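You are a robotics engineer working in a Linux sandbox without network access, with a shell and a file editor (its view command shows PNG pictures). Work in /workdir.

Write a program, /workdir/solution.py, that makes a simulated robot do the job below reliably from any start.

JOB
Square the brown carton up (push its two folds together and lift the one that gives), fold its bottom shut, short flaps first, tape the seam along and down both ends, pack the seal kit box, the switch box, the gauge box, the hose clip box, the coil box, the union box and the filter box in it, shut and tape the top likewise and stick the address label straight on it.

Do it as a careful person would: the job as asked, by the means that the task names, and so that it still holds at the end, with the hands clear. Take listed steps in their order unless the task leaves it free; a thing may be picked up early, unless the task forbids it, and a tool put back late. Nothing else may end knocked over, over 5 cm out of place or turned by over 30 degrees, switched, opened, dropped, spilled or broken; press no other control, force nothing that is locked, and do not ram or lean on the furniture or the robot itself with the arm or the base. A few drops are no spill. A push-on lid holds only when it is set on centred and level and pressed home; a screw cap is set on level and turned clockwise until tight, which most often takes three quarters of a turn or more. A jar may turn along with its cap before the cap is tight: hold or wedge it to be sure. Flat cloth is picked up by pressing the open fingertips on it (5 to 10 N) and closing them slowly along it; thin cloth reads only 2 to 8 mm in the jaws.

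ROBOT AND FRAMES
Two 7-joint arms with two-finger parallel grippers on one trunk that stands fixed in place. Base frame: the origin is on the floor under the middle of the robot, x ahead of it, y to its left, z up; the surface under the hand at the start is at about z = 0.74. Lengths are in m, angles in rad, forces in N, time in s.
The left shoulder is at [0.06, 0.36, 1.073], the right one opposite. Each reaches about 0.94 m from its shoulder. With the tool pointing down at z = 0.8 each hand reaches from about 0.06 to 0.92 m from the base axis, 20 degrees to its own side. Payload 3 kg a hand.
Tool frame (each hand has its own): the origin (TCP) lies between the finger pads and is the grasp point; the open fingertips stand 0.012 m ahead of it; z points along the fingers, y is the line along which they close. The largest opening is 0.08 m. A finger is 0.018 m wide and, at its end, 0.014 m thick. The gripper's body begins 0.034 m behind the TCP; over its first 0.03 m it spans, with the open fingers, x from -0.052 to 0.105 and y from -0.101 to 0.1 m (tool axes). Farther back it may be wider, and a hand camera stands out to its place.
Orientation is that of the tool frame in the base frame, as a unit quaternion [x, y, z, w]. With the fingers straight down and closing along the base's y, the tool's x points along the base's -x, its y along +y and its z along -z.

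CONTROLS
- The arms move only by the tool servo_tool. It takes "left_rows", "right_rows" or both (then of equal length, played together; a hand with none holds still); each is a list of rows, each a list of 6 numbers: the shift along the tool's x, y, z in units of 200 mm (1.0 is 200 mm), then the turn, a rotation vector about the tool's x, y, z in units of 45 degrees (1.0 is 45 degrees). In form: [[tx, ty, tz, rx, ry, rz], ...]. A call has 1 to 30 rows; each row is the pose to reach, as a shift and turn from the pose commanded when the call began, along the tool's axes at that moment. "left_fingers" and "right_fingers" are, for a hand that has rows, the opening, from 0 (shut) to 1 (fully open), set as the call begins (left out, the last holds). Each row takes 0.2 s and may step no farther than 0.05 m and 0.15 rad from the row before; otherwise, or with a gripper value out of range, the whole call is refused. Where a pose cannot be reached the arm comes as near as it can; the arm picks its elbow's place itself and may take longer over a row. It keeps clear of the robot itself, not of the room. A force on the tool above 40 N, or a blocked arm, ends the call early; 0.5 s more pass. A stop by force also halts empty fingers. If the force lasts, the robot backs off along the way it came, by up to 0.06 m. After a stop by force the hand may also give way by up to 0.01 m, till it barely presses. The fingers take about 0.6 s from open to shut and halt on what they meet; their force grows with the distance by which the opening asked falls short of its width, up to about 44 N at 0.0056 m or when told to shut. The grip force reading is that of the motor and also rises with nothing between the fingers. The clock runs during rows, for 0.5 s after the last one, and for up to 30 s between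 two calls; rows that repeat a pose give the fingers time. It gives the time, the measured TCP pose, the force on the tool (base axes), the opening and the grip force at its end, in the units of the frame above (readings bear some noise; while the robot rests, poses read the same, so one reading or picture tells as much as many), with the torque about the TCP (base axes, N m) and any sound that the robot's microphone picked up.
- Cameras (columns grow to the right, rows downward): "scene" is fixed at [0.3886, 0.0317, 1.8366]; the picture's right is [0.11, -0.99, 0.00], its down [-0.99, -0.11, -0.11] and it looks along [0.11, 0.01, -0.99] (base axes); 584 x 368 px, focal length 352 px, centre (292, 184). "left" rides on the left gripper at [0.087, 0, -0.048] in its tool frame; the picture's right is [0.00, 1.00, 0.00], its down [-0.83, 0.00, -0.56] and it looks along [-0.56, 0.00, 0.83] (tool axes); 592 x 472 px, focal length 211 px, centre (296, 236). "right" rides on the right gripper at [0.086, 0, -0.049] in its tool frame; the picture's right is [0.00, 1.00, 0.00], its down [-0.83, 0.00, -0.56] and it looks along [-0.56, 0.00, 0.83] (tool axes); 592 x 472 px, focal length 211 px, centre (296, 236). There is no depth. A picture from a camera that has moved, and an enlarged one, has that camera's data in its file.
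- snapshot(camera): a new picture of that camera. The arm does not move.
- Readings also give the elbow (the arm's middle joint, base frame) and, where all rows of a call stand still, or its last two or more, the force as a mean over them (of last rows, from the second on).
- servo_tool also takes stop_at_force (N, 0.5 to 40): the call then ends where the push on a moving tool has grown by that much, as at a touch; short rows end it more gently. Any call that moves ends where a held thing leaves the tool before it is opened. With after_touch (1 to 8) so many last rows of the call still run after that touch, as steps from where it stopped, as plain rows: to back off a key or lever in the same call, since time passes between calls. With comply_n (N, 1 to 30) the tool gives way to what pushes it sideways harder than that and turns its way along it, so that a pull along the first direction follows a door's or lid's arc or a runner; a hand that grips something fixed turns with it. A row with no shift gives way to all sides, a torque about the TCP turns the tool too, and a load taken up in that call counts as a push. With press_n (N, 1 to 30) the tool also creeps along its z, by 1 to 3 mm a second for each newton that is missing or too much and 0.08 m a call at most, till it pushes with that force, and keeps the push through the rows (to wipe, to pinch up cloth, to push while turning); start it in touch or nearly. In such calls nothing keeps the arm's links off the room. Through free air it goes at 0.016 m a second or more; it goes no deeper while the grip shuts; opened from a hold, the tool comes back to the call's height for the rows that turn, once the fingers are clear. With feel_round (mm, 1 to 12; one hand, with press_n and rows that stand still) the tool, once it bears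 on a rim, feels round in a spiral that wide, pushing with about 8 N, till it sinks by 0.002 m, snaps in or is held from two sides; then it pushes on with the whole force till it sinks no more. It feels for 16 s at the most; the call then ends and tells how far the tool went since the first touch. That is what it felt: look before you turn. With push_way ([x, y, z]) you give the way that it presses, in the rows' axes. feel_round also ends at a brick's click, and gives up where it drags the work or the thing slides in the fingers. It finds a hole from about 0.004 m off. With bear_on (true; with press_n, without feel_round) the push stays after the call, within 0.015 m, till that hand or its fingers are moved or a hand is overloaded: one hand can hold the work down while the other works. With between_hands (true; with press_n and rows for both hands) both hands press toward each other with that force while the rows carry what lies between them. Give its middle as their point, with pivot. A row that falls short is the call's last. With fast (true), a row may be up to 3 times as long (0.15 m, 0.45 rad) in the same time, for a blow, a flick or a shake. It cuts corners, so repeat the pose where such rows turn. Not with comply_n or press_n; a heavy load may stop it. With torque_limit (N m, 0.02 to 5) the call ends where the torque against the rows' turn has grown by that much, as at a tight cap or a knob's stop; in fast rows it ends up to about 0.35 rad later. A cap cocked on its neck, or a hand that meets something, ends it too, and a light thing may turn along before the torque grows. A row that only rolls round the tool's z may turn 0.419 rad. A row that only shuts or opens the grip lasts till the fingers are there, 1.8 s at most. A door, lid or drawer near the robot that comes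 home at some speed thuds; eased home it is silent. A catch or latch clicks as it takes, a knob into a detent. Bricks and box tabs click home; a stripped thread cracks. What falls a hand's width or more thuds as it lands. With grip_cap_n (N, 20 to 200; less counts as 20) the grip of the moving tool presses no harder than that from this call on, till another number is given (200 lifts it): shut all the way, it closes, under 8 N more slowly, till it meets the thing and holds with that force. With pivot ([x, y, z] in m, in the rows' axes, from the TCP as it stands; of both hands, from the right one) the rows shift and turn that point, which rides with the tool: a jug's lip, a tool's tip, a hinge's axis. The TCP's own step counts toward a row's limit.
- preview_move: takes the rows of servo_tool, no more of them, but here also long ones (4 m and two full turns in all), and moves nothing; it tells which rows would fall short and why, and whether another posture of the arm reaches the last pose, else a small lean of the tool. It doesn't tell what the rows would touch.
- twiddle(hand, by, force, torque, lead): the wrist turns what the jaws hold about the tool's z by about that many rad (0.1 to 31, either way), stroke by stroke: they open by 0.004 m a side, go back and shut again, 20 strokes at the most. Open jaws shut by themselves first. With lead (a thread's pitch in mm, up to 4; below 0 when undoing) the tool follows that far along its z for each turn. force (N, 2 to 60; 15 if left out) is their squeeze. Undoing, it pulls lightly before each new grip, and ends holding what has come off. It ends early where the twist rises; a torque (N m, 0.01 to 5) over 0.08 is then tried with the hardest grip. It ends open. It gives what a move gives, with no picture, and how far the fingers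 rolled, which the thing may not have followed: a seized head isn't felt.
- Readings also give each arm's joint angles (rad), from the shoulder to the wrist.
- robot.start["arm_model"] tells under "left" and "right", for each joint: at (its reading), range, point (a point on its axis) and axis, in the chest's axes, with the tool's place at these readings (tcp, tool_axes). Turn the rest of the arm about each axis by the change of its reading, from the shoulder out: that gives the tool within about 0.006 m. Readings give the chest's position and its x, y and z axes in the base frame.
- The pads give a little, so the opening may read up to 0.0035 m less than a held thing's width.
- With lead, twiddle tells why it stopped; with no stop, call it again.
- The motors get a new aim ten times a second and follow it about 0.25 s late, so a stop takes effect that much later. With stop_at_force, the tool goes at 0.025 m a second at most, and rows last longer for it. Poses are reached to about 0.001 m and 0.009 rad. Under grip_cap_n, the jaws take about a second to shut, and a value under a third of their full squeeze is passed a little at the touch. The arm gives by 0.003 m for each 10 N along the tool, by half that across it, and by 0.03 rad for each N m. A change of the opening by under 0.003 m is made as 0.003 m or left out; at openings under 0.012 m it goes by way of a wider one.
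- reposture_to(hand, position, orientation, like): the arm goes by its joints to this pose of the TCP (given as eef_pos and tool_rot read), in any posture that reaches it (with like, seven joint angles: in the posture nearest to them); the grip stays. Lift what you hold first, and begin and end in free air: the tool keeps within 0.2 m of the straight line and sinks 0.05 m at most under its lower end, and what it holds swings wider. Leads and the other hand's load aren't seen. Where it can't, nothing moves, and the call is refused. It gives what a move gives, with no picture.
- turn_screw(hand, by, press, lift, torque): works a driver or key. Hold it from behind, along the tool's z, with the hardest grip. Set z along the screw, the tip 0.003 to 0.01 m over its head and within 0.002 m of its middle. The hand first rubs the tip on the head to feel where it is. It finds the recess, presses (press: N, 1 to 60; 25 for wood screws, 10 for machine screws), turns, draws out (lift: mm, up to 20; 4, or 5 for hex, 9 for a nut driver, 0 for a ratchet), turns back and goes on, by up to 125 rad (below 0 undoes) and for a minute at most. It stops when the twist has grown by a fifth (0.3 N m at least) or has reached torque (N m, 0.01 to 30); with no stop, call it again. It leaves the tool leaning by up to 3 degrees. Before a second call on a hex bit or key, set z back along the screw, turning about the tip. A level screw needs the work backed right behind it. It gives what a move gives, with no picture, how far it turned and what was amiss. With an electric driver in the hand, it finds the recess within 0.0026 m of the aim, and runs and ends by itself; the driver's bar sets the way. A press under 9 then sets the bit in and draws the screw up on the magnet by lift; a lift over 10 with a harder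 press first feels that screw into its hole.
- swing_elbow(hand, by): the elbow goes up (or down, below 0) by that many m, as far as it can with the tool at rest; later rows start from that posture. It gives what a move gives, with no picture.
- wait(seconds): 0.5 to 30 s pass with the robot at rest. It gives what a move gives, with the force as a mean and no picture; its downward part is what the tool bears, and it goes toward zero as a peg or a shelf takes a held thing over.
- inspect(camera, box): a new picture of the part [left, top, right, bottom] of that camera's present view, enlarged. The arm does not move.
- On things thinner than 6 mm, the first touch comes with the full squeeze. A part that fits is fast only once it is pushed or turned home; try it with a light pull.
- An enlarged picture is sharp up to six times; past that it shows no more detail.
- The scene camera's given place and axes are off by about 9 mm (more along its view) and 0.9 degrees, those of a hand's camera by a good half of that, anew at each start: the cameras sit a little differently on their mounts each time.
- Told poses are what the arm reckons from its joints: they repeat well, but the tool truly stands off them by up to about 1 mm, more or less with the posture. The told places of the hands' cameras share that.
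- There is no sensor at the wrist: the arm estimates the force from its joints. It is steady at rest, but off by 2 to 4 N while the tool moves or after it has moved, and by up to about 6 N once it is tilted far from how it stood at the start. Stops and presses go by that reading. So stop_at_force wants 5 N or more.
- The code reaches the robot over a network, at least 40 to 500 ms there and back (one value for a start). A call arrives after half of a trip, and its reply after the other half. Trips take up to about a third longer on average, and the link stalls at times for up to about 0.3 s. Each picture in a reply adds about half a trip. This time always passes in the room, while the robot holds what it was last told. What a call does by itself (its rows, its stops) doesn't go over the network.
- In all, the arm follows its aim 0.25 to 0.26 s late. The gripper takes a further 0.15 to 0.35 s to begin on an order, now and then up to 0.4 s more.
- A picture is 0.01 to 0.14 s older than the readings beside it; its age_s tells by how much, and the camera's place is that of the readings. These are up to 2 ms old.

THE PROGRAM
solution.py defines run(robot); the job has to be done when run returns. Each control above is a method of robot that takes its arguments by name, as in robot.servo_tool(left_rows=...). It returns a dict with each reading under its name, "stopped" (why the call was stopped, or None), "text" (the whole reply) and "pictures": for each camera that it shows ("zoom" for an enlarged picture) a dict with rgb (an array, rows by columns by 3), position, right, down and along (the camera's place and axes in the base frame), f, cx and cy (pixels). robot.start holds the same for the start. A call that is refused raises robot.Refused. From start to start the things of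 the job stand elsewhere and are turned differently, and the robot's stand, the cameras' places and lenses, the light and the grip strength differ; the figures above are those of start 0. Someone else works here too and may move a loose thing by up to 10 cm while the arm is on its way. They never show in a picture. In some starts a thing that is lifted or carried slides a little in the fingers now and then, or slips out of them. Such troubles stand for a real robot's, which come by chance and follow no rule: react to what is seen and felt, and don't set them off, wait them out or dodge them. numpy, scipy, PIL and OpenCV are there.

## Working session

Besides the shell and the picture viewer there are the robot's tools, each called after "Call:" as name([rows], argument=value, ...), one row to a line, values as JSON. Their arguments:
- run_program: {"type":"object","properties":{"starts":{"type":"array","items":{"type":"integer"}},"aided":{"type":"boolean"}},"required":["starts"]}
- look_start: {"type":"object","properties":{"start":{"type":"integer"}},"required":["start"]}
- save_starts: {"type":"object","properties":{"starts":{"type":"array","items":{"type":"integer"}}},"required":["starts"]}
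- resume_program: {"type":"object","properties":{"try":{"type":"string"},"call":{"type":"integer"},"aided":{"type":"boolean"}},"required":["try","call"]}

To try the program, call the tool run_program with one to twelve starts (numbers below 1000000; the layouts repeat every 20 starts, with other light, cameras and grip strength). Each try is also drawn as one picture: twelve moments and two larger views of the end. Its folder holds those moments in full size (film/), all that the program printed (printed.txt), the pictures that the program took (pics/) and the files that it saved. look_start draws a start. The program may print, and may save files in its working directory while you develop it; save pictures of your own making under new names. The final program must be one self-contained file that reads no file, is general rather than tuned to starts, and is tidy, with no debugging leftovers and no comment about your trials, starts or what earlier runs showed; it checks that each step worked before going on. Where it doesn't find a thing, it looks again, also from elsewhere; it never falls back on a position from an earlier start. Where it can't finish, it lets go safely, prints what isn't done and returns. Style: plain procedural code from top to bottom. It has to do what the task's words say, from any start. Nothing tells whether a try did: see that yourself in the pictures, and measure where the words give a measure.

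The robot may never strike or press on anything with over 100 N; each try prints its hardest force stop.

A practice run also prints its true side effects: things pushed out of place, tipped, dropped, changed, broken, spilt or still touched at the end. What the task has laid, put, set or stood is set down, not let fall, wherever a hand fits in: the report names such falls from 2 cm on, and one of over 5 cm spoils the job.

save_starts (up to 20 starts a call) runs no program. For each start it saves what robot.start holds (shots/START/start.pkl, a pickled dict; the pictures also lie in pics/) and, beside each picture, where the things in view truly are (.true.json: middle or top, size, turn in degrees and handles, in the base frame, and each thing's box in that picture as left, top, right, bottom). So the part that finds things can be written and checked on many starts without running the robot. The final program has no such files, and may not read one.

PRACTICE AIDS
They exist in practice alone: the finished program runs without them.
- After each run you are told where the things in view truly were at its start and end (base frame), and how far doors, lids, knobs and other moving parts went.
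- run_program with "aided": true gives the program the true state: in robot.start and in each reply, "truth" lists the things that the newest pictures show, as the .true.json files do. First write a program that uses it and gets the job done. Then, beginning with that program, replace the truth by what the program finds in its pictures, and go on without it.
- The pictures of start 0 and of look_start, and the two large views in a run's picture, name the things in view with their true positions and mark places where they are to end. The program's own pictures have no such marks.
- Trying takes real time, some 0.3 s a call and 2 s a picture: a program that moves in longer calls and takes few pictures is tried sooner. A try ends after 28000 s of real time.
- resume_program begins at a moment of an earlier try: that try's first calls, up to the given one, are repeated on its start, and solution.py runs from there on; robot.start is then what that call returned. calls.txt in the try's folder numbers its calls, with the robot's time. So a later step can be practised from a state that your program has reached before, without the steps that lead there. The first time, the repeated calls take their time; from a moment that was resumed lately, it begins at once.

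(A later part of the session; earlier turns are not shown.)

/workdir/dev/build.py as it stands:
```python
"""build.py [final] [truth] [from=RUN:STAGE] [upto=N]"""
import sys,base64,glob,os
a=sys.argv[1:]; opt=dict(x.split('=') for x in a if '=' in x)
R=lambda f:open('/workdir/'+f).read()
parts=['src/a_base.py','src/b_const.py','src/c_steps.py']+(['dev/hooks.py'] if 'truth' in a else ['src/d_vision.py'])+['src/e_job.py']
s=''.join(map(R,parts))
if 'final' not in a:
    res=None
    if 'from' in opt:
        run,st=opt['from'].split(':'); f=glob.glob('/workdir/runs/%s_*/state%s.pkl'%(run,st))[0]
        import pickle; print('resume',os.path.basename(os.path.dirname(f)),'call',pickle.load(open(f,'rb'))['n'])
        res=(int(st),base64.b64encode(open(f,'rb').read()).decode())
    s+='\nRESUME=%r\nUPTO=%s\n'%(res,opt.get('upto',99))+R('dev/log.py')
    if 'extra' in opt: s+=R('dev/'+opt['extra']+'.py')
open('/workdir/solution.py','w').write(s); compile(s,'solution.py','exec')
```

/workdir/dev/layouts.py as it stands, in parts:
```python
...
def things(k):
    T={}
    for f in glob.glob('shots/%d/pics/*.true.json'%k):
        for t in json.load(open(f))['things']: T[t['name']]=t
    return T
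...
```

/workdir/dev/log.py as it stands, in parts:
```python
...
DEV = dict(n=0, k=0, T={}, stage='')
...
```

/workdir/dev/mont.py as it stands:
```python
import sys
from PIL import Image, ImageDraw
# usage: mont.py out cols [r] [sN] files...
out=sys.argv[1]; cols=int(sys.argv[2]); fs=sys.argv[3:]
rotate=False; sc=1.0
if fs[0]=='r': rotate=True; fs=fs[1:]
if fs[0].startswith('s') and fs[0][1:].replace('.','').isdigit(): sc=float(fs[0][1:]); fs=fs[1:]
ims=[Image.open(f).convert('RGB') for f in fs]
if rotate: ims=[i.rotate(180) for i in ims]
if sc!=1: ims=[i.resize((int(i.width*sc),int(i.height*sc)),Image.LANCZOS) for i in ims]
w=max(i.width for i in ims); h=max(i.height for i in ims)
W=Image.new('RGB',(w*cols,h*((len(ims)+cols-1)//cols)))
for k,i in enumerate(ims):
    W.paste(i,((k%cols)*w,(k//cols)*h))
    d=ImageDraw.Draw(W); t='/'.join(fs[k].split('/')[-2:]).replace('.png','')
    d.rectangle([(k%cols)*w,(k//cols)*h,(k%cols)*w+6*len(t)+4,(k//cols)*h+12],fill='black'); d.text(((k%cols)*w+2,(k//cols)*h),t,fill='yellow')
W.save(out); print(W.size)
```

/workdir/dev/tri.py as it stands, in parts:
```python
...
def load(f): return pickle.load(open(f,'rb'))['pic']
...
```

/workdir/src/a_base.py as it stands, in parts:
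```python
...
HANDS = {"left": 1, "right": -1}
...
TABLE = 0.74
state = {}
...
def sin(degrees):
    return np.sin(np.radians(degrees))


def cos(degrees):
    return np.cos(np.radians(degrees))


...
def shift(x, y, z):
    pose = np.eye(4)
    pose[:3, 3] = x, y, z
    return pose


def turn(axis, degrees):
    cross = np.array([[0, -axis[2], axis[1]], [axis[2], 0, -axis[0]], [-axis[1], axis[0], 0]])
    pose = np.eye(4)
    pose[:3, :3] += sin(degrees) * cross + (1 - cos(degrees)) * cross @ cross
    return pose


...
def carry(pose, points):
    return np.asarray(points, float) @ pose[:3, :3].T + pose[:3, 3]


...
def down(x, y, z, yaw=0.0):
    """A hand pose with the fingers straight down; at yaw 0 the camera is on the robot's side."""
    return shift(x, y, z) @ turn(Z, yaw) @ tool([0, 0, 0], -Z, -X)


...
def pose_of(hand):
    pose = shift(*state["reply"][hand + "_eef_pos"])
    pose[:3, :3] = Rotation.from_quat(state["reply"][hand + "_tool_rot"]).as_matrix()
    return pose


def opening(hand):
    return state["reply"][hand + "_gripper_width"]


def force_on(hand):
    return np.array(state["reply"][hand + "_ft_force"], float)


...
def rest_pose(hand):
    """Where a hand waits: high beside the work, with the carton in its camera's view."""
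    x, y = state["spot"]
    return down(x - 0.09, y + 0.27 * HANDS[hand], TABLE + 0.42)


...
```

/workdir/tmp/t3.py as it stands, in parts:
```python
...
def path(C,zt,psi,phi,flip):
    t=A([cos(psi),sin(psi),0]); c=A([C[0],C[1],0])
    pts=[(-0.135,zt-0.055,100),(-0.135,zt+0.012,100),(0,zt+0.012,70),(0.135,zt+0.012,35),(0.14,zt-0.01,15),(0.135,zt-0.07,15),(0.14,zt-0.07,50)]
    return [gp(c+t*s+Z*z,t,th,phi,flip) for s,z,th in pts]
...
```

View /tmp/m.png

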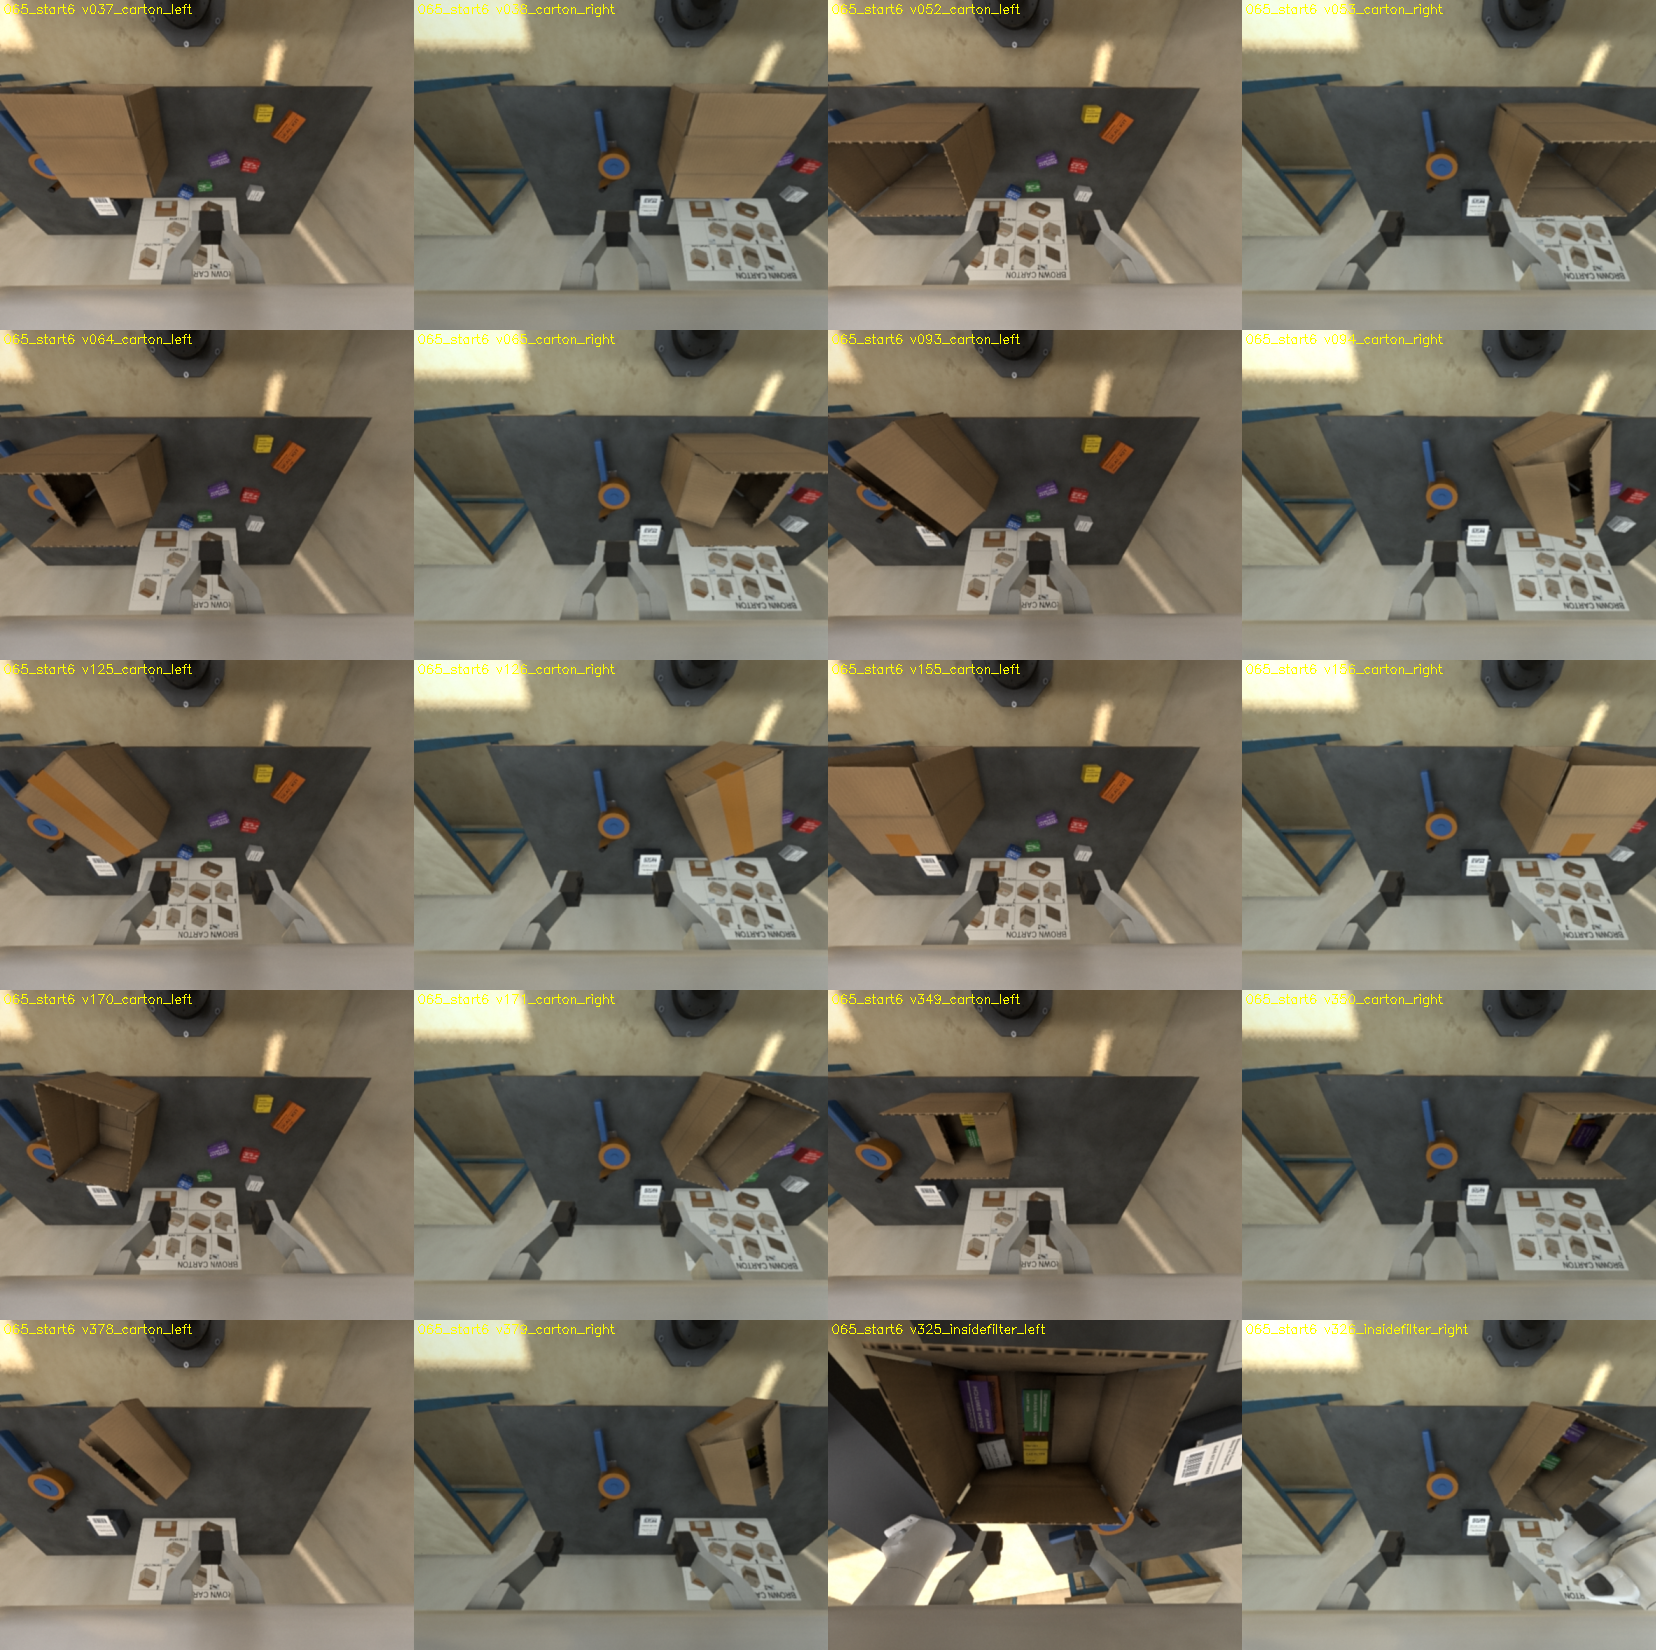

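```bash
cd /workdir; ls shots/0 shots/0/pics; python3 dev/mont.py /tmp/m.png 5 s0.55 $(for k in $(seq 0 19); do ls shots/$k/pics/*left.png; done)
```

```text
shots/0:
pics
start.pkl

shots/0/pics:
000_left.json
000_left.png
000_left.true.json
000_right.json
000_right.png
000_right.true.json
000_scene.json
000_scene.png
000_scene.true.json
(1625, 1036)
```

View /tmp/m.png

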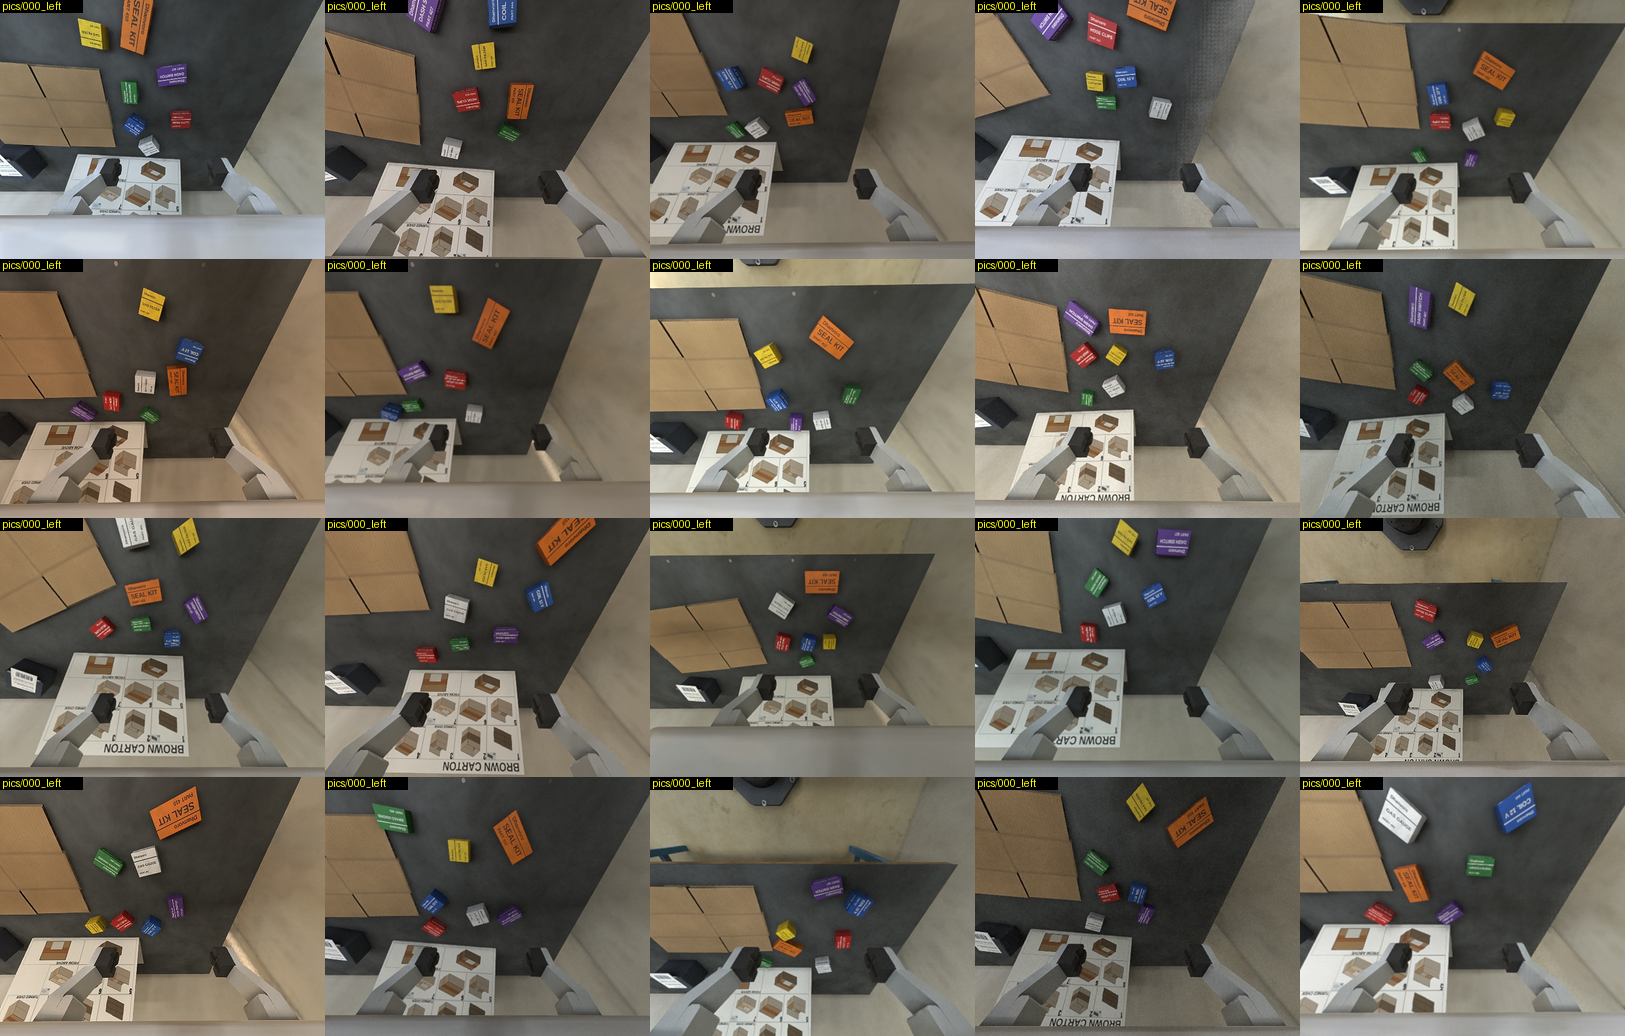

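```bash
cd /workdir; cat > /tmp/a.py <<'EOF'
import pickle,numpy as np
from scipy.spatial.transform import Rotation as R
np.set_printoptions(precision=3,suppress=True,linewidth=200)
for k in range(20):
    s=pickle.load(open('shots/%d/start.pkl'%k,'rb')); o=[]
    for h in('left','right'):
        p=s['pictures'][h]; M=R.from_quat(s[h+'_tool_rot']).as_matrix(); t=np.array(s[h+'_eef_pos'])
        al=M.T@p['along']; ri=M.T@p['right']
        o.append('%s tilt %.1f right %s f %.0f %s c %.0f %.0f'%(M.T@(np.array(p['position'])-t),np.degrees(np.arctan2(-al[0],al[2])),ri,p['f'],p['rgb'].shape[:2],p['cx'],p['cy']))
    p=s['pictures']['scene']
    print(k,' | '.join(o),np.array(s['chest position']),np.array(p['position']),'%.0f'%p['f'])
print(s.keys(), p.keys())
EOF
python3 /tmp/a.py
```

```text
0 [ 0.088  0.001 -0.048] tilt 34.2 right [-0.001  1.    -0.   ] f 211 (472, 592) c 296 236 | [ 0.085 -0.    -0.048] tilt 34.3 right [ 0.001  1.    -0.   ] f 211 (472, 592) c 296 236 [-0.     0.     1.073] [0.389 0.032 1.837] 352
1 [ 0.086 -0.001 -0.049] tilt 34.2 right [ 0.002  1.    -0.002] f 211 (472, 592) c 296 236 | [ 0.087  0.    -0.048] tilt 34.2 right [-0.     1.    -0.001] f 211 (472, 592) c 296 236 [0.    0.    1.073] [0.321 0.159 1.806] 387
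2 [ 0.087  0.001 -0.049] tilt 34.1 right [0.    1.    0.001] f 211 (472, 592) c 296 236 | [ 0.086  0.    -0.048] tilt 34.2 right [0.001 1.    0.   ] f 211 (472, 592) c 296 236 [0.    0.    1.073] [-0.412 -1.13   1.767] 506
3 [ 0.086 -0.001 -0.049] tilt 34.2 right [-0.001  1.     0.001] f 211 (472, 592) c 296 236 | [ 0.087  0.001 -0.048] tilt 34.2 right [-0.001  1.     0.001] f 211 (472, 592) c 296 236 [ 0.    -0.     1.073] [0.288 0.062 1.871] 320
4 [ 0.085  0.001 -0.049] tilt 34.1 right [ 0.001  1.    -0.001] f 211 (472, 592) c 296 236 | [ 0.085 -0.001 -0.048] tilt 34.2 right [ 0.001  1.    -0.001] f 211 (472, 592) c 296 236 [ 0.    -0.     1.073] [ 0.122 -0.679  1.411] 506
5 [ 0.087  0.001 -0.049] tilt 34.2 right [-0.     1.    -0.001] f 211 (472, 592) c 296 236 | [ 0.085  0.001 -0.048] tilt 34.2 right [-0.     1.    -0.001] f 211 (472, 592) c 296 236 [-0.     0.     1.073] [ 0.086 -0.978  1.664] 506
6 [ 0.084  0.    -0.047] tilt 34.1 right [-0.002  1.     0.001] f 211 (472, 592) c 296 236 | [ 0.087 -0.001 -0.048] tilt 34.2 right [-0.002  1.     0.   ] f 211 (472, 592) c 296 236 [ 0.    -0.     1.073] [0.343 0.255 1.798] 404
7 [ 0.085  0.    -0.049] tilt 34.3 right [-0.002  1.    -0.   ] f 211 (472, 592) c 296 236 | [ 0.086 -0.001 -0.048] tilt 34.3 right [-0.002  1.    -0.001] f 211 (472, 592) c 296 236 [-0.    -0.     1.073] [0.178 0.34  2.09 ] 506
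8 [ 0.086  0.001 -0.049] tilt 34.2 right [ 0.001  1.    -0.001] f 211 (472, 592) c 296 236 | [ 0.085 -0.001 -0.048] tilt 34.2 right [ 0.002  1.    -0.001] f 211 (472, 592) c 296 236 [-0.    -0.     1.073] [ 0.38  -0.607  1.549] 466
9 [ 0.085 -0.    -0.049] tilt 34.1 right [-0.001  1.    -0.002] f 211 (472, 592) c 296 236 | [ 0.087 -0.001 -0.048] tilt 34.2 right [-0.001  1.    -0.001] f 211 (472, 592) c 296 236 [-0.     0.     1.073] [ 0.119 -1.137  1.545] 506
10 [ 0.087  0.001 -0.049] tilt 34.2 right [-0.     1.     0.001] f 211 (472, 592) c 296 236 | [ 0.085  0.001 -0.048] tilt 34.2 right [-0.     1.     0.001] f 211 (472, 592) c 296 236 [-0.     0.     1.073] [ 0.254 -0.175  1.85 ] 397
11 [ 0.085  0.    -0.049] tilt 34.4 right [-0.     1.     0.001] f 211 (472, 592) c 296 236 | [ 0.086 -0.001 -0.048] tilt 34.3 right [-0.001  1.     0.001] f 211 (472, 592) c 296 236 [-0.     0.     1.073] [0.032 0.689 1.465] 466
12 [ 0.087 -0.001 -0.046] tilt 34.4 right [-0.001  1.    -0.002] f 211 (472, 592) c 296 236 | [ 0.087  0.001 -0.048] tilt 34.3 right [-0.     1.    -0.001] f 211 (472, 592) c 296 236 [-0.    -0.     1.073] [ 0.43  -0.275  1.744] 466
13 [ 0.087  0.    -0.049] tilt 34.2 right [ 0.     1.    -0.001] f 211 (472, 592) c 296 236 | [ 0.086  0.    -0.048] tilt 34.2 right [ 0.  1. -0.] f 211 (472, 592) c 296 236 [-0.    -0.     1.073] [ 0.216 -0.736  1.448] 453
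14 [ 0.087  0.    -0.049] tilt 34.2 right [-0.001  1.    -0.   ] f 211 (472, 592) c 296 236 | [ 0.086  0.001 -0.048] tilt 34.1 right [0.    1.    0.001] f 211 (472, 592) c 296 236 [0.    0.    1.073] [0.098 0.758 1.475] 470
15 [ 0.088 -0.    -0.048] tilt 34.3 right [-0.001  1.    -0.001] f 211 (472, 592) c 296 236 | [ 0.086  0.001 -0.048] tilt 34.3 right [-0.001  1.    -0.   ] f 211 (472, 592) c 296 236 [0.    0.    1.073] [ 0.132 -0.816  1.856] 506
16 [ 0.087  0.    -0.049] tilt 34.2 right [ 0.001  1.    -0.001] f 211 (472, 592) c 296 236 | [ 0.085  0.001 -0.048] tilt 34.2 right [ 0.     1.    -0.001] f 211 (472, 592) c 296 236 [0.    0.    1.073] [0.301 0.758 1.424] 480
17 [ 0.086  0.001 -0.049] tilt 34.3 right [ 0.001  1.    -0.001] f 211 (472, 592) c 296 236 | [ 0.085  0.    -0.048] tilt 34.2 right [-0.001  1.    -0.001] f 211 (472, 592) c 296 236 [-0.    -0.     1.073] [0.046 0.783 1.135] 506
18 [ 0.086 -0.001 -0.049] tilt 34.2 right [0.001 1.    0.001] f 211 (472, 592) c 296 236 | [ 0.087  0.    -0.048] tilt 34.1 right [0.001 1.    0.001] f 211 (472, 592) c 296 236 [-0.     0.     1.073] [ 0.135 -0.64   1.478] 506
19 [ 0.087  0.    -0.049] tilt 34.2 right [0.001 1.    0.002] f 211 (472, 592) c 296 236 | [ 0.085  0.001 -0.048] tilt 34.2 right [0.001 1.    0.001] f 211 (472, 592) c 296 236 [-0.     0.     1.073] [ 0.196 -0.794  1.353] 506
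dict_keys(['stopped', 'text', 't', 'left_eef_pos', 'left_tool_rot', 'left_ft_force', 'left_wrist_torque', 'left_gripper_width', 'left_grasp_force', 'left_joint angles', 'left_elbow', 'right_eef_pos', 'right_tool_rot', 'right_ft_force', 'right_wrist_torque', 'right_gripper_width', 'right_grasp_force', 'right_joint angles', 'right_elbow', 'chest position', 'chest axes', 'pictures', 'arm_model']) dict_keys(['position', 'right', 'down', 'along', 'f', 'cx', 'cy', 'age_s', 'rgb'])
```

```bash
cd /workdir; python3 - <<'EOF'
import re
s=open('src/a_base.py').read()
s=s.replace('''    return down(x - 0.09, y + 0.27 * HANDS[hand], TABLE + 0.42)''','''    return shift(x - 0.09, y + 0.27 * HANDS[hand], TABLE + 0.42) @ turn(X, -15 * HANDS[hand]) @ down(0, 0, 0)''')
open('src/a_base.py','w').write(s)
EOF
cat > dev/inhand.py <<'EOF'

_move0 = move
def move(paths, **k):
    try: return _move0(paths, **k)
    finally:
        T = {t['name']: t for t in state['reply'].get('truth') or []}
        for h in paths:
            if state['reply'][h + '_grasp_force'] > 15 and opening(h) > 0.01:
                back = np.linalg.inv(pose_of(h))
                for n, t in T.items():
                    if n.endswith('box') or 'gun' in n:
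                        p = carry(back, t['centre'])
                        if np.linalg.norm(p) < (0.14 if 'gun' in n else 0.045):
                            print('        inhand', DEV['n'], n, p, carry(back, t['handles'][0]) if t.get('handles') else '', 'tilt', t['tilt'], 'F', force_on(h))
EOF
grep -n "truth" runs/065_start6/printed.txt | head -3; python3 - <<'EOF'
import pickle
d=pickle.load(open('/workdir/runs/065_start6/v099_neargun_right.pkl','rb'))
for t in d['truth']: print(t)
EOF
python3 dev/build.py truth extra=inhand
```

```text
{'name': 'brown carton', 'centre': [0.459, -0.07, 0.876], 'size': [0.24, 0.101, 0.004], 'yaw': -149.0, 'tilt': 90, 'foot_top_z': [0.826, 0.927]}
{'name': 'seal kit box', 'centre': [0.486, 0.382, 0.752], 'size': [0.09, 0.052, 0.024], 'yaw': 154.0, 'tilt': 0, 'foot_top_z': [0.74, 0.764]}
{'name': 'brown carton inside', 'top': [0.503, -0.144, 0.921], 'size': [0.228, 0.158], 'yaw': -149.0}
{'name': 'switch box', 'centre': [0.606, 0.164, 0.754], 'size': [0.072, 0.042, 0.028], 'yaw': -69.0, 'tilt': 0, 'foot_top_z': [0.74, 0.768]}
{'name': 'gauge box', 'centre': [0.777, 0.327, 0.758], 'size': [0.055, 0.055, 0.036], 'yaw': 170.0, 'tilt': 0, 'foot_top_z': [0.74, 0.776]}
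{'name': 'hose clip box', 'centre': [0.631, 0.281, 0.755], 'size': [0.06, 0.048, 0.03], 'yaw': 81.0, 'tilt': 0, 'foot_top_z': [0.74, 0.77]}
{'name': 'coil box', 'centre': [0.767, 0.029, 0.76], 'size': [0.052, 0.046, 0.04], 'yaw': 60.0, 'tilt': 0, 'foot_top_z': [0.74, 0.78]}
{'name': 'union box', 'centre': [0.738, 0.112, 0.753], 'size': [0.058, 0.04, 0.026], 'yaw': 97.0, 'tilt': 0, 'foot_top_z': [0.74, 0.766]}
{'name': 'filter box', 'centre': [0.439, 0.289, 0.759], 'size': [0.042, 0.042, 0.038], 'yaw': 90.0, 'tilt': 0, 'foot_top_z': [0.74, 0.778]}
{'name': 'address label', 'centre': [0.79, -0.3, 0.815], 'size': [0.076, 0.114, 0.0], 'yaw': -90.0, 'tilt': 0, 'foot_top_z': [0.814, 0.816]}
{'name': 'blue tape gun', 'centre': [0.579, -0.452, 0.769], 'size': [0.307, 0.125, 0.058], 'yaw': 5.0, 'tilt': 0, 'foot_top_z': [0.74, 0.798], 'handles': [[0.487, -0.477, 0.769]]}
{'name': 'brown carton back wall', 'centre': [0.544, -0.221, 0.876], 'moves': 'turns', 'axis': [0.0, 0.0, 1.0], 'pivot': [0.44, -0.281, 0.876], 'now': 91.5, 'shut_open': [90.0, 0.0]}
{'name': 'brown carton back top flap', 'centre': [0.544, -0.221, 0.783], 'handles': [[0.544, -0.22, 0.748]], 'moves': 'turns', 'axis': [0.86, 0.51, 0.0], 'pivot': [0.544, -0.221, 0.826], 'now': 0.7, 'shut_open': [90.0, 0.0]}
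{'name': 'brown carton back bottom flap', 'centre': [0.527, -0.192, 0.954], 'handles': [[0.479, -0.189, 0.976]], 'moves': 'turns', 'axis': [-0.86, -0.51, 0.0], 'pivot': [0.544, -0.221, 0.927], 'now': 51.4, 'shut_open': [90.0, 0.0]}
{'name': 'brown carton right wall', 'centre': [0.397, -0.208, 0.876], 'moves': 'turns', 'axis': [0.0, 0.0, 1.0], 'pivot': [0.357, -0.133, 0.876], 'now': 88.5, 'shut_open': [90.0, 0.0]}
{'name': 'brown carton front bottom flap', 'centre': [0.476, -0.099, 0.954], 'handles': [[0.524, -0.103, 0.975]], 'moves': 'turns', 'axis': [0.86, 0.51, 0.0], 'pivot': [0.459, -0.07, 0.927], 'now': 51.8, 'shut_open': [90.0, 0.0]}
```

Call:
run_program(starts=[0,2,3], aided=true)

```text
start 0: the program crashed; ended at 4 s after 5 calls; force stops 0; side effects: none; picture: runs/069_start0/film.png
truly, at the start (base frame, m): brown carton middle [0.652, -0.065, 0.742], turned -94.0 degrees; seal kit box middle [0.443, 0.169, 0.752], turned -18.0 degrees; brown carton inside top [0.607, -0.062, 0.828], turned -94.0 degrees; switch box middle [0.538, 0.248, 0.754], turned -83.0 degrees; gauge box middle [0.777, 0.175, 0.758], turned -63.0 degrees; hose clip box middle [0.668, 0.28, 0.755], turned 91.0 degrees; coil box middle [0.683, 0.135, 0.76], turned -132.0 degrees; union box middle [0.581, 0.135, 0.753], turned 176.0 degrees; filter box middle [0.459, 0.08, 0.759], turned -101.0 degrees; address label middle [0.816, -0.339, 0.815], turned -92.0 degrees; brown carton back bottom flap middle [0.547, -0.228, 0.752], turned to 0.0 degrees (shut 90.0, open 0.0); brown carton back wall middle [0.64, -0.234, 0.752], turned to 178.0 degrees (shut 90.0, open 0.0); brown carton front bottom flap middle [0.558, -0.058, 0.742], turned to 0.0 degrees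 (shut 90.0, open 0.0); brown carton back top flap middle [0.734, -0.241, 0.752], turned to 0.0 degrees (shut 90.0, open 0.0); brown carton left bottom flap middle [0.565, -0.023, 0.749], turned to 0.0 degrees (shut 90.0, open 0.0); brown carton left wall middle [0.654, -0.03, 0.749], turned to 2.0 degrees (shut 90.0, open 0.0)
truly, at the end (base frame, m): seal kit box middle [0.443, 0.169, 0.752], turned -18.0 degrees; brown carton inside top [0.607, -0.062, 0.828], turned -94.0 degrees; switch box middle [0.538, 0.248, 0.754], turned -83.0 degrees; gauge box middle [0.777, 0.175, 0.758], turned -63.0 degrees; hose clip box middle [0.668, 0.28, 0.755], turned 91.0 degrees; coil box middle [0.683, 0.135, 0.76], turned -132.0 degrees; union box middle [0.581, 0.135, 0.753], turned 176.0 degrees; filter box middle [0.459, 0.08, 0.759], turned -101.0 degrees; address label middle [0.816, -0.339, 0.815], turned -92.0 degrees
truly, parts that move: brown carton back bottom flap turns from 90 (shut) to 0 (open) degrees: 0 at the start, 0 to 0 on the way, 0 at the end; brown carton back wall turns from 90 (shut) to 0 (open) degrees: 178 at the start, 178 to 178 on the way, 178 at the end; brown carton front bottom flap turns from 90 (shut) to 0 (open) degrees: 0 at the start, 0 to 0 on the way, 0 at the end; brown carton back top flap turns from 90 (shut) to 0 (open) degrees: 0 at the start, 0 to 0 on the way, 0 at the end; brown carton left bottom flap turns from 90 (shut) to 0 (open) degrees: 0 at the start, 0 to 0 on the way, 0 at the end; brown carton left wall turns from 90 (shut) to 0 (open) degrees: 2 at the start, 2 to 2 on the way, 2 at the end
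== stage 0 looking the table over: call 0 t=0
Traceback (most recent call last):
  File "solution.py", line 1197, in run
    try: _run(robot)
         ~~~~^^^^^^^
  File "solution.py", line 1134, in run
    stage()
    ~~~~~^^
  File "solution.py", line 1182, in stage
    fn()
    ~~^^
  File "solution.py", line 820, in survey
    dx = state['gun'][0, 3] - 0.487; dy = state['gun'][1, 3] + 0.478
         ~~~~~^^^^^^^
KeyError: 'gun'

start 2: the program ran to its end; ended at 4 s after 5 calls; force stops 0; side effects: none; picture: runs/069_start2/film.png
truly, at the start (base frame, m): brown carton middle [0.61, -0.165, 0.742], turned -90.0 degrees; seal kit box middle [0.75, 0.207, 0.752], turned 98.0 degrees; brown carton inside top [0.565, -0.165, 0.828], turned -90.0 degrees; switch box middle [0.662, 0.228, 0.754], turned 31.0 degrees; gauge box middle [0.791, 0.05, 0.758], turned -62.0 degrees; hose clip box middle [0.628, 0.133, 0.755], turned -119.0 degrees; coil box middle [0.621, 0.024, 0.76], turned 15.0 degrees; union box middle [0.802, -0.033, 0.753], turned -156.0 degrees; filter box middle [0.555, 0.226, 0.759], turned -21.0 degrees; address label middle [0.84, -0.45, 0.815], turned -90.0 degrees; brown carton back wall middle [0.61, -0.335, 0.752], turned to 178.0 degrees (shut 90.0, open 0.0); brown carton back bottom flap middle [0.516, -0.335, 0.752], turned to 0.0 degrees (shut 90.0, open 0.0); brown carton right bottom flap middle [0.52, -0.37, 0.745], turned to -0.0 degrees (shut 90.0, open 0.0); brown carton back top flap middle [0.704, -0.335, 0.752], turned to 0.0 degrees (shut 90.0, open 0.0); brown carton front bottom flap middle [0.516, -0.165, 0.742], turned to 0.0 degrees (shut 90.0, open 0.0); blue tape gun middle [0.629, -0.603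, 0.769], turned 5.0 degrees
truly, at the end (base frame, m): brown carton middle [0.61, -0.165, 0.742], turned -90.0 degrees; seal kit box middle [0.75, 0.207, 0.752], turned 98.0 degrees; brown carton inside top [0.565, -0.165, 0.828], turned -90.0 degrees; switch box middle [0.662, 0.228, 0.754], turned 31.0 degrees; gauge box middle [0.791, 0.05, 0.758], turned -62.0 degrees; hose clip box middle [0.628, 0.133, 0.755], turned -119.0 degrees; coil box middle [0.621, 0.024, 0.76], turned 15.0 degrees; union box middle [0.802, -0.033, 0.753], turned -156.0 degrees; filter box middle [0.555, 0.226, 0.759], turned -21.0 degrees; address label middle [0.84, -0.45, 0.815], turned -90.0 degrees; brown carton back bottom flap middle [0.516, -0.335, 0.752], turned to 0.0 degrees (shut 90.0, open 0.0); brown carton right bottom flap middle [0.52, -0.37, 0.745], turned to -0.0 degrees (shut 90.0, open 0.0)
truly, parts that move: brown carton back wall turns from 90 (shut) to 0 (open) degrees: 178 at the start, 178 to 178 on the way, 178 at the end; brown carton back bottom flap turns from 90 (shut) to 0 (open) degrees: 0 at the start, 0 to 0 on the way, 0 at the end; brown carton right bottom flap turns from 90 (shut) to 0 (open) degrees: -0 at the start, -0 to -0 on the way, -0 at the end; brown carton back top flap turns from 90 (shut) to 0 (open) degrees: 0 at the start, 0 to 0 on the way, 0 at the end; brown carton front bottom flap turns from 90 (shut) to 0 (open) degrees: 0 at the start, 0 to 0 on the way, 0 at the end
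== stage 0 looking the table over: call 0 t=0
   spot (0.54, -0.18) offset 0.05 -0.15
Stopped: the left arm cannot reach its place. Not done: looking the table over, making room, squaring the carton up, standing it bottom up, folding the bottom shut, taping the bottom, turning the carton over, packing the boxes, folding the top shut, taping the top, sticking the label on.
== end: call 5 t=4

start 3: the program crashed; ended at 4 s after 5 calls; force stops 0; side effects: none; picture: runs/069_start3/film.png
truly, at the start (base frame, m): brown carton middle [0.5, -0.174, 0.742], turned -75.0 degrees; seal kit box middle [0.415, 0.274, 0.752], turned -107.0 degrees; brown carton inside top [0.457, -0.185, 0.828], turned -75.0 degrees; switch box middle [0.432, 0.058, 0.754], turned -55.0 degrees; gauge box middle [0.643, 0.316, 0.758], turned -11.0 degrees; hose clip box middle [0.456, 0.167, 0.755], turned 72.0 degrees; coil box middle [0.549, 0.216, 0.76], turned 95.0 degrees; union box middle [0.622, 0.149, 0.753], turned 87.0 degrees; filter box middle [0.56, 0.132, 0.759], turned 83.0 degrees; address label middle [0.778, -0.44, 0.815], turned -74.0 degrees; brown carton back wall middle [0.544, -0.338, 0.752], turned to 178.0 degrees (shut 90.0, open 0.0); brown carton back top flap middle [0.635, -0.314, 0.752], turned to 0.0 degrees (shut 90.0, open 0.0); brown carton back bottom flap middle [0.453, -0.362, 0.752], turned to 0.0 degrees (shut 90.0, open 0.0); brown carton front top flap middle [0.591, -0.15, 0.742], turned to 0.0 degrees (shut 90.0, open 0.0); brown carton left wall middle [0.491, -0.14, 0.749], turned to 2.0 degrees (shut 90.0, open 0.0); brown carton left top flap middle [0.578, -0.117, 0.749], turned to 0.0 degrees (shut 90.0, open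 0.0)
truly, at the end (base frame, m): brown carton middle [0.5, -0.174, 0.742], turned -75.0 degrees; seal kit box middle [0.415, 0.274, 0.752], turned -107.0 degrees; brown carton inside top [0.457, -0.185, 0.828], turned -75.0 degrees; switch box middle [0.432, 0.058, 0.754], turned -55.0 degrees; gauge box middle [0.643, 0.316, 0.758], turned -11.0 degrees; hose clip box middle [0.456, 0.167, 0.755], turned 72.0 degrees; coil box middle [0.549, 0.216, 0.76], turned 95.0 degrees; union box middle [0.622, 0.149, 0.753], turned 87.0 degrees; filter box middle [0.56, 0.132, 0.759], turned 83.0 degrees; address label middle [0.778, -0.44, 0.815], turned -74.0 degrees; brown carton back bottom flap middle [0.453, -0.362, 0.752], turned to 0.0 degrees (shut 90.0, open 0.0); brown carton back wall middle [0.544, -0.338, 0.752], turned to 178.0 degrees (shut 90.0, open 0.0)
truly, parts that move: brown carton back wall turns from 90 (shut) to 0 (open) degrees: 178 at the start, 178 to 178 on the way, 178 at the end; brown carton back top flap turns from 90 (shut) to 0 (open) degrees: 0 at the start, 0 to 0 on the way, 0 at the end; brown carton back bottom flap turns from 90 (shut) to 0 (open) degrees: 0 at the start, 0 to 0 on the way, 0 at the end; brown carton front top flap turns from 90 (shut) to 0 (open) degrees: 0 at the start, 0 to 0 on the way, 0 at the end; brown carton left wall turns from 90 (shut) to 0 (open) degrees: 2 at the start, 2 to 2 on the way, 2 at the end; brown carton left top flap turns from 90 (shut) to 0 (open) degrees: 0 at the start, 0 to 0 on the way, 0 at the end
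== stage 0 looking the table over: call 0 t=0
Traceback (most recent call last):
  File "solution.py", line 1197, in run
    try: _run(robot)
         ~~~~^^^^^^^
  File "solution.py", line 1134, in run
    stage()
    ~~~~~^^
  File "solution.py", line 1182, in stage
    fn()
    ~~^^
  File "solution.py", line 820, in survey
    dx = state['gun'][0, 3] - 0.487; dy = state['gun'][1, 3] + 0.478
         ~~~~~^^^^^^^
KeyError: 'gun'
```

```bash
cd /workdir; grep -n -B1 -A3 "left the tool" runs/065_start6/printed.txt | cut -c1-260 | head -40; sed -n '236,247p;283,293p;384,394p' runs/065_start6/calls.txt | cut -c1-150; python3 - <<'EOF'
import pickle,numpy as np
s=pickle.load(open('/workdir/shots/6/start.pkl','rb'))
print(np.array(s['arm_model']['left']['range']).T, np.array(s['arm_model']['right']['range']).T)
EOF
```

```text
22-   gauge box at [-0.082 -0.05   0.765] yaw -80 tilt 0 carton [ 0.5   -0.146] -19.5 t=517
23:      call 241 t=530 servo_tool: stopped in row 5 (left hand): the held thing left the tool; the commanded pose is now the measured one  L [0.6288, 0.2718, 0.8369] [-0.5, -0.9, -0.4] R [0.4105, -0.4177, 1.16] [-0.6, 1.2, 1.5]
24:While trying to pack the hose clip box: stopped in row 5 (left hand): the held thing left the tool; the commanded pose is now the measured one.
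25-   hose clip box at [-0.019  0.446  0.755] yaw -80 tilt 0 carton [ 0.5   -0.146] -19.5 t=537
26-   hose clip box at [-0.002 -0.036  0.758] yaw 89 tilt 0 carton [ 0.5   -0.146] -19.5 t=566
27-   coil box at [0.    0.035 0.764] yaw -90 tilt 0 carton [ 0.5   -0.146] -19.5 t=591
28:      call 288 t=606 servo_tool: stopped in row 5 (left hand): the held thing left the tool; the commanded pose is now the measured one  L [0.7364, 0.119, 0.8601] [0.8, -1.3, 1.2] R [0.4104, -0.4177, 1.16] [1.8, 1.0, 1.3]
29:While trying to pack the union box: stopped in row 5 (left hand): the held thing left the tool; the commanded pose is now the measured one.
30-   union box at [0.137 0.322 0.753] yaw -64 tilt 0 carton [ 0.5   -0.146] -19.5 t=614
31-   union box at [0.    0.032 0.797] yaw 89 tilt 0 carton [ 0.5   -0.146] -19.5 t=642
32-   filter box at [ 0.    -0.035  0.792] yaw 2 tilt 0 carton [ 0.5   -0.146] -20.7 t=668
--
38-== stage 9 taping the top: call 380 t=801
39:      call 391 t=822 servo_tool: stopped in row 4 (right hand): the held thing left the tool; the commanded pose is now the measured one  L [0.434, -0.1224, 0.861] [-2.0, 1.0, 7.7] R [0.5645, -0.3832, 1.1266] [0.2, 1.4, 0.7]
40:While trying to tape the top: stopped in row 4 (right hand): the held thing left the tool; the commanded pose is now the measured one.
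41-   seen upright [ 0.498 -0.074] yaw 35.3 rack 88.5 short [88.5, 88.5] long [52.5, 52.9] t=832
42-   seen upright [ 0.497 -0.073] yaw 34.7 rack 88.6 short [88.5, 88.5] long [52.6, 52.8] t=911
43-While trying to tape the top: the fingers did not close on the tape gun's handle.
236 523.2 s servo_tool
237 523.4 s snapshot
238 524.7 s servo_tool
239 526.7 s servo_tool
240 528.5 s servo_tool
241 530.0 s servo_tool
242 531.8 s servo_tool
243 535.2 s servo_tool
244 537.4 s reposture_to
245 537.5 s snapshot
246 537.7 s snapshot
247 537.9 s snapshot
283 598.9 s servo_tool
284 599.0 s snapshot
285 600.3 s servo_tool
286 602.4 s servo_tool
287 604.2 s servo_tool
288 605.8 s servo_tool
289 607.7 s servo_tool
290 610.9 s servo_tool
291 614.0 s reposture_to
292 614.1 s snapshot
293 614.3 s snapshot
384 805.6 s snapshot
385 806.9 s servo_tool
386 808.9 s servo_tool
387 811.0 s servo_tool
388 814.2 s servo_tool
389 816.4 s reposture_to
390 820.6 s servo_tool
391 822.4 s servo_tool
392 823.8 s servo_tool
393 827.0 s servo_tool
394 829.2 s reposture_to
[[-2.86234 -1.72788 -2.86234  0.10472 -2.86234 -0.57596 -3.64774]
 [ 2.86234  1.72788  2.86234  3.03687  2.86234  3.12414  2.07694]] [[-2.86234 -1.72788 -2.86234  0.10472 -2.86234 -0.57596 -3.64774]
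 [ 2.86234  1.72788  2.86234  3.03687  2.86234  3.12414  2.07694]]
```

```bash
cd /workdir; cat > /tmp/a.py <<'EOF'
import pickle,numpy as np,cv2,sys
sys.path.insert(0,'dev')
from layouts import things
np.set_printoptions(precision=2,suppress=True,linewidth=200)
def proj(p,P):
    d=np.array(P)-p['position']; z=d@p['along']
    return np.stack([p['cx']+p['f']*(d@p['right'])/z,p['cy']+p['f']*(d@p['down'])/z],-1)
def patch(p,c,s,yaw,z,k=0.55):
    a=np.radians(yaw);u=np.array([np.cos(a),np.sin(a),0]);v=np.array([-u[1],u[0],0])
    q=proj(p,[np.array([c[0],c[1],z])+i*u*s[0]/2*k+j*v*s[1]/2*k for i,j in[(1,1),(1,-1),(-1,-1),(-1,1)]])
    if q.min()<2 or q[:,0].max()>590 or q[:,1].max()>300: return None
    m=np.zeros(p['rgb'].shape[:2],np.uint8); cv2.fillConvexPoly(m,q.astype(np.int32),1)
    return p['rgb'][m>0].astype(float)
S={}
for k in range(20):
    s=pickle.load(open('shots/%d/start.pkl'%k,'rb')); T=things(k)
    for h in('left','right'):
        p=s['pictures'][h]; im=p['rgb'].astype(float)[:280].reshape(-1,3)
        sat=1-im.min(1)/np.maximum(im.max(1),1); v=im.mean(1)
        dark=(v<np.percentile(v,40))&(sat<0.3)
        g=np.median(im[dark],0); S.setdefault('grey',[]).append(np.r_[g/g.mean(),g.mean()])
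        for n,t in T.items():
            if n.endswith('box') or n in('brown carton','address label'):
                x=patch(p,t['centre'],t['size'],t['yaw'],t['foot_top_z'][1])
                if x is None: continue
                x=x/g; hsv=cv2.cvtColor(x[None].astype(np.float32),cv2.COLOR_RGB2HSV)[0]
                if n in('gauge box','address label'): sel=hsv[:,2]>np.median(hsv[:,2])
                else: sel=hsv[:,1]>np.median(hsv[:,1])
                hh=np.median((hsv[sel,0]+30)%360-30)
                S.setdefault(n,[]).append([hh,np.median(hsv[sel,1]),np.median(hsv[sel,2])])
for n,v in S.items():
    v=np.array(v); print(n,len(v),v.min(0),np.median(v,0),v.max(0))
EOF
python3 /tmp/a.py
```

```text
grey 40 [ 0.96  0.99  0.84 32.33] [ 1.01  1.02  0.96 52.17] [ 1.14  1.04  1.02 65.67]
brown carton 29 [29.14  0.37  1.94] [30.54  0.4   2.5 ] [32.97  0.42  2.92]
seal kit box 19 [21.89  0.72  2.  ] [23.63  0.8   2.85] [24.96  0.92  3.93]
switch box 26 [262.48   0.37   1.46] [267.35   0.5    2.02] [270.02   0.57   2.74]
gauge box 28 [-19.23   0.01   2.7 ] [252.15   0.03   3.44] [289.32   0.09   4.12]
hose clip box 33 [-1.08  0.6   1.86] [1.78 0.73 2.54] [3.43 0.8  2.89]
coil box 27 [219.72   0.53   1.71] [221.63   0.67   2.13] [223.5    0.72   2.68]
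union box 34 [117.46   0.37   1.3 ] [124.97   0.46   1.68] [130.62   0.52   2.48]
filter box 23 [46.92  0.67  2.53] [47.67  0.75  3.29] [49.98  0.85  4.17]
address label 9 [-7.38  0.01  3.51] [256.03   0.02   3.89] [289.05   0.06   4.46]
```

```bash
cd /workdir; cat > /tmp/a.py <<'EOF'
import pickle,numpy as np,cv2,sys,glob
R='runs/065_start6/'
def load(n):
    d=pickle.load(open(glob.glob(R+'v%03d_*'%n)[0],'rb')); return cv2.imdecode(d['png'],1)[...,::-1].astype(np.float32),d
def grey(im):
    im=im[100:280].reshape(-1,3); sat=1-im.min(1)/np.maximum(im.max(1),1); v=im.mean(1)
    return np.median(im[(v<np.percentile(v,40))&(sat<0.3)],0)
G={'left':grey(load(3)[0]),'right':grey(load(4)[0])}; print(G)
rows=[]
for n in (4,126,325,99):
    im,d=load(n); x=cv2.GaussianBlur(im,(0,0),0.8)/G[d['cam']]; hsv=cv2.cvtColor(x,cv2.COLOR_RGB2HSV)
    h=cv2.applyColorMap(np.clip((hsv[...,0]-10)/50*255,0,255).astype(np.uint8),cv2.COLORMAP_JET)
    s=cv2.applyColorMap(np.clip(hsv[...,1]*255,0,255).astype(np.uint8),cv2.COLORMAP_JET)
    rows.append(np.hstack([np.clip(x[...,::-1]*60,0,255).astype(np.uint8),h,s])[:400])
bar=cv2.applyColorMap(np.tile(np.linspace(0,255,592).astype(np.uint8),(14,3)),cv2.COLORMAP_JET)
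for i in range(11): cv2.putText(bar,str(10+5*i),(592+int(i*57),11),0,0.4,(255,255,255)); cv2.putText(bar,'%.1f'%(i/10),(1184+int(i*57),11),0,0.4,(255,255,255))
cv2.imwrite('/tmp/m.png',cv2.resize(np.vstack([bar]+rows),None,fx=0.85,fy=0.85,interpolation=cv2.INTER_AREA))
EOF
python3 /tmp/a.py
```

```text
{'left': array([50., 49., 45.], dtype=float32), 'right': array([53., 56., 54.], dtype=float32)}
```

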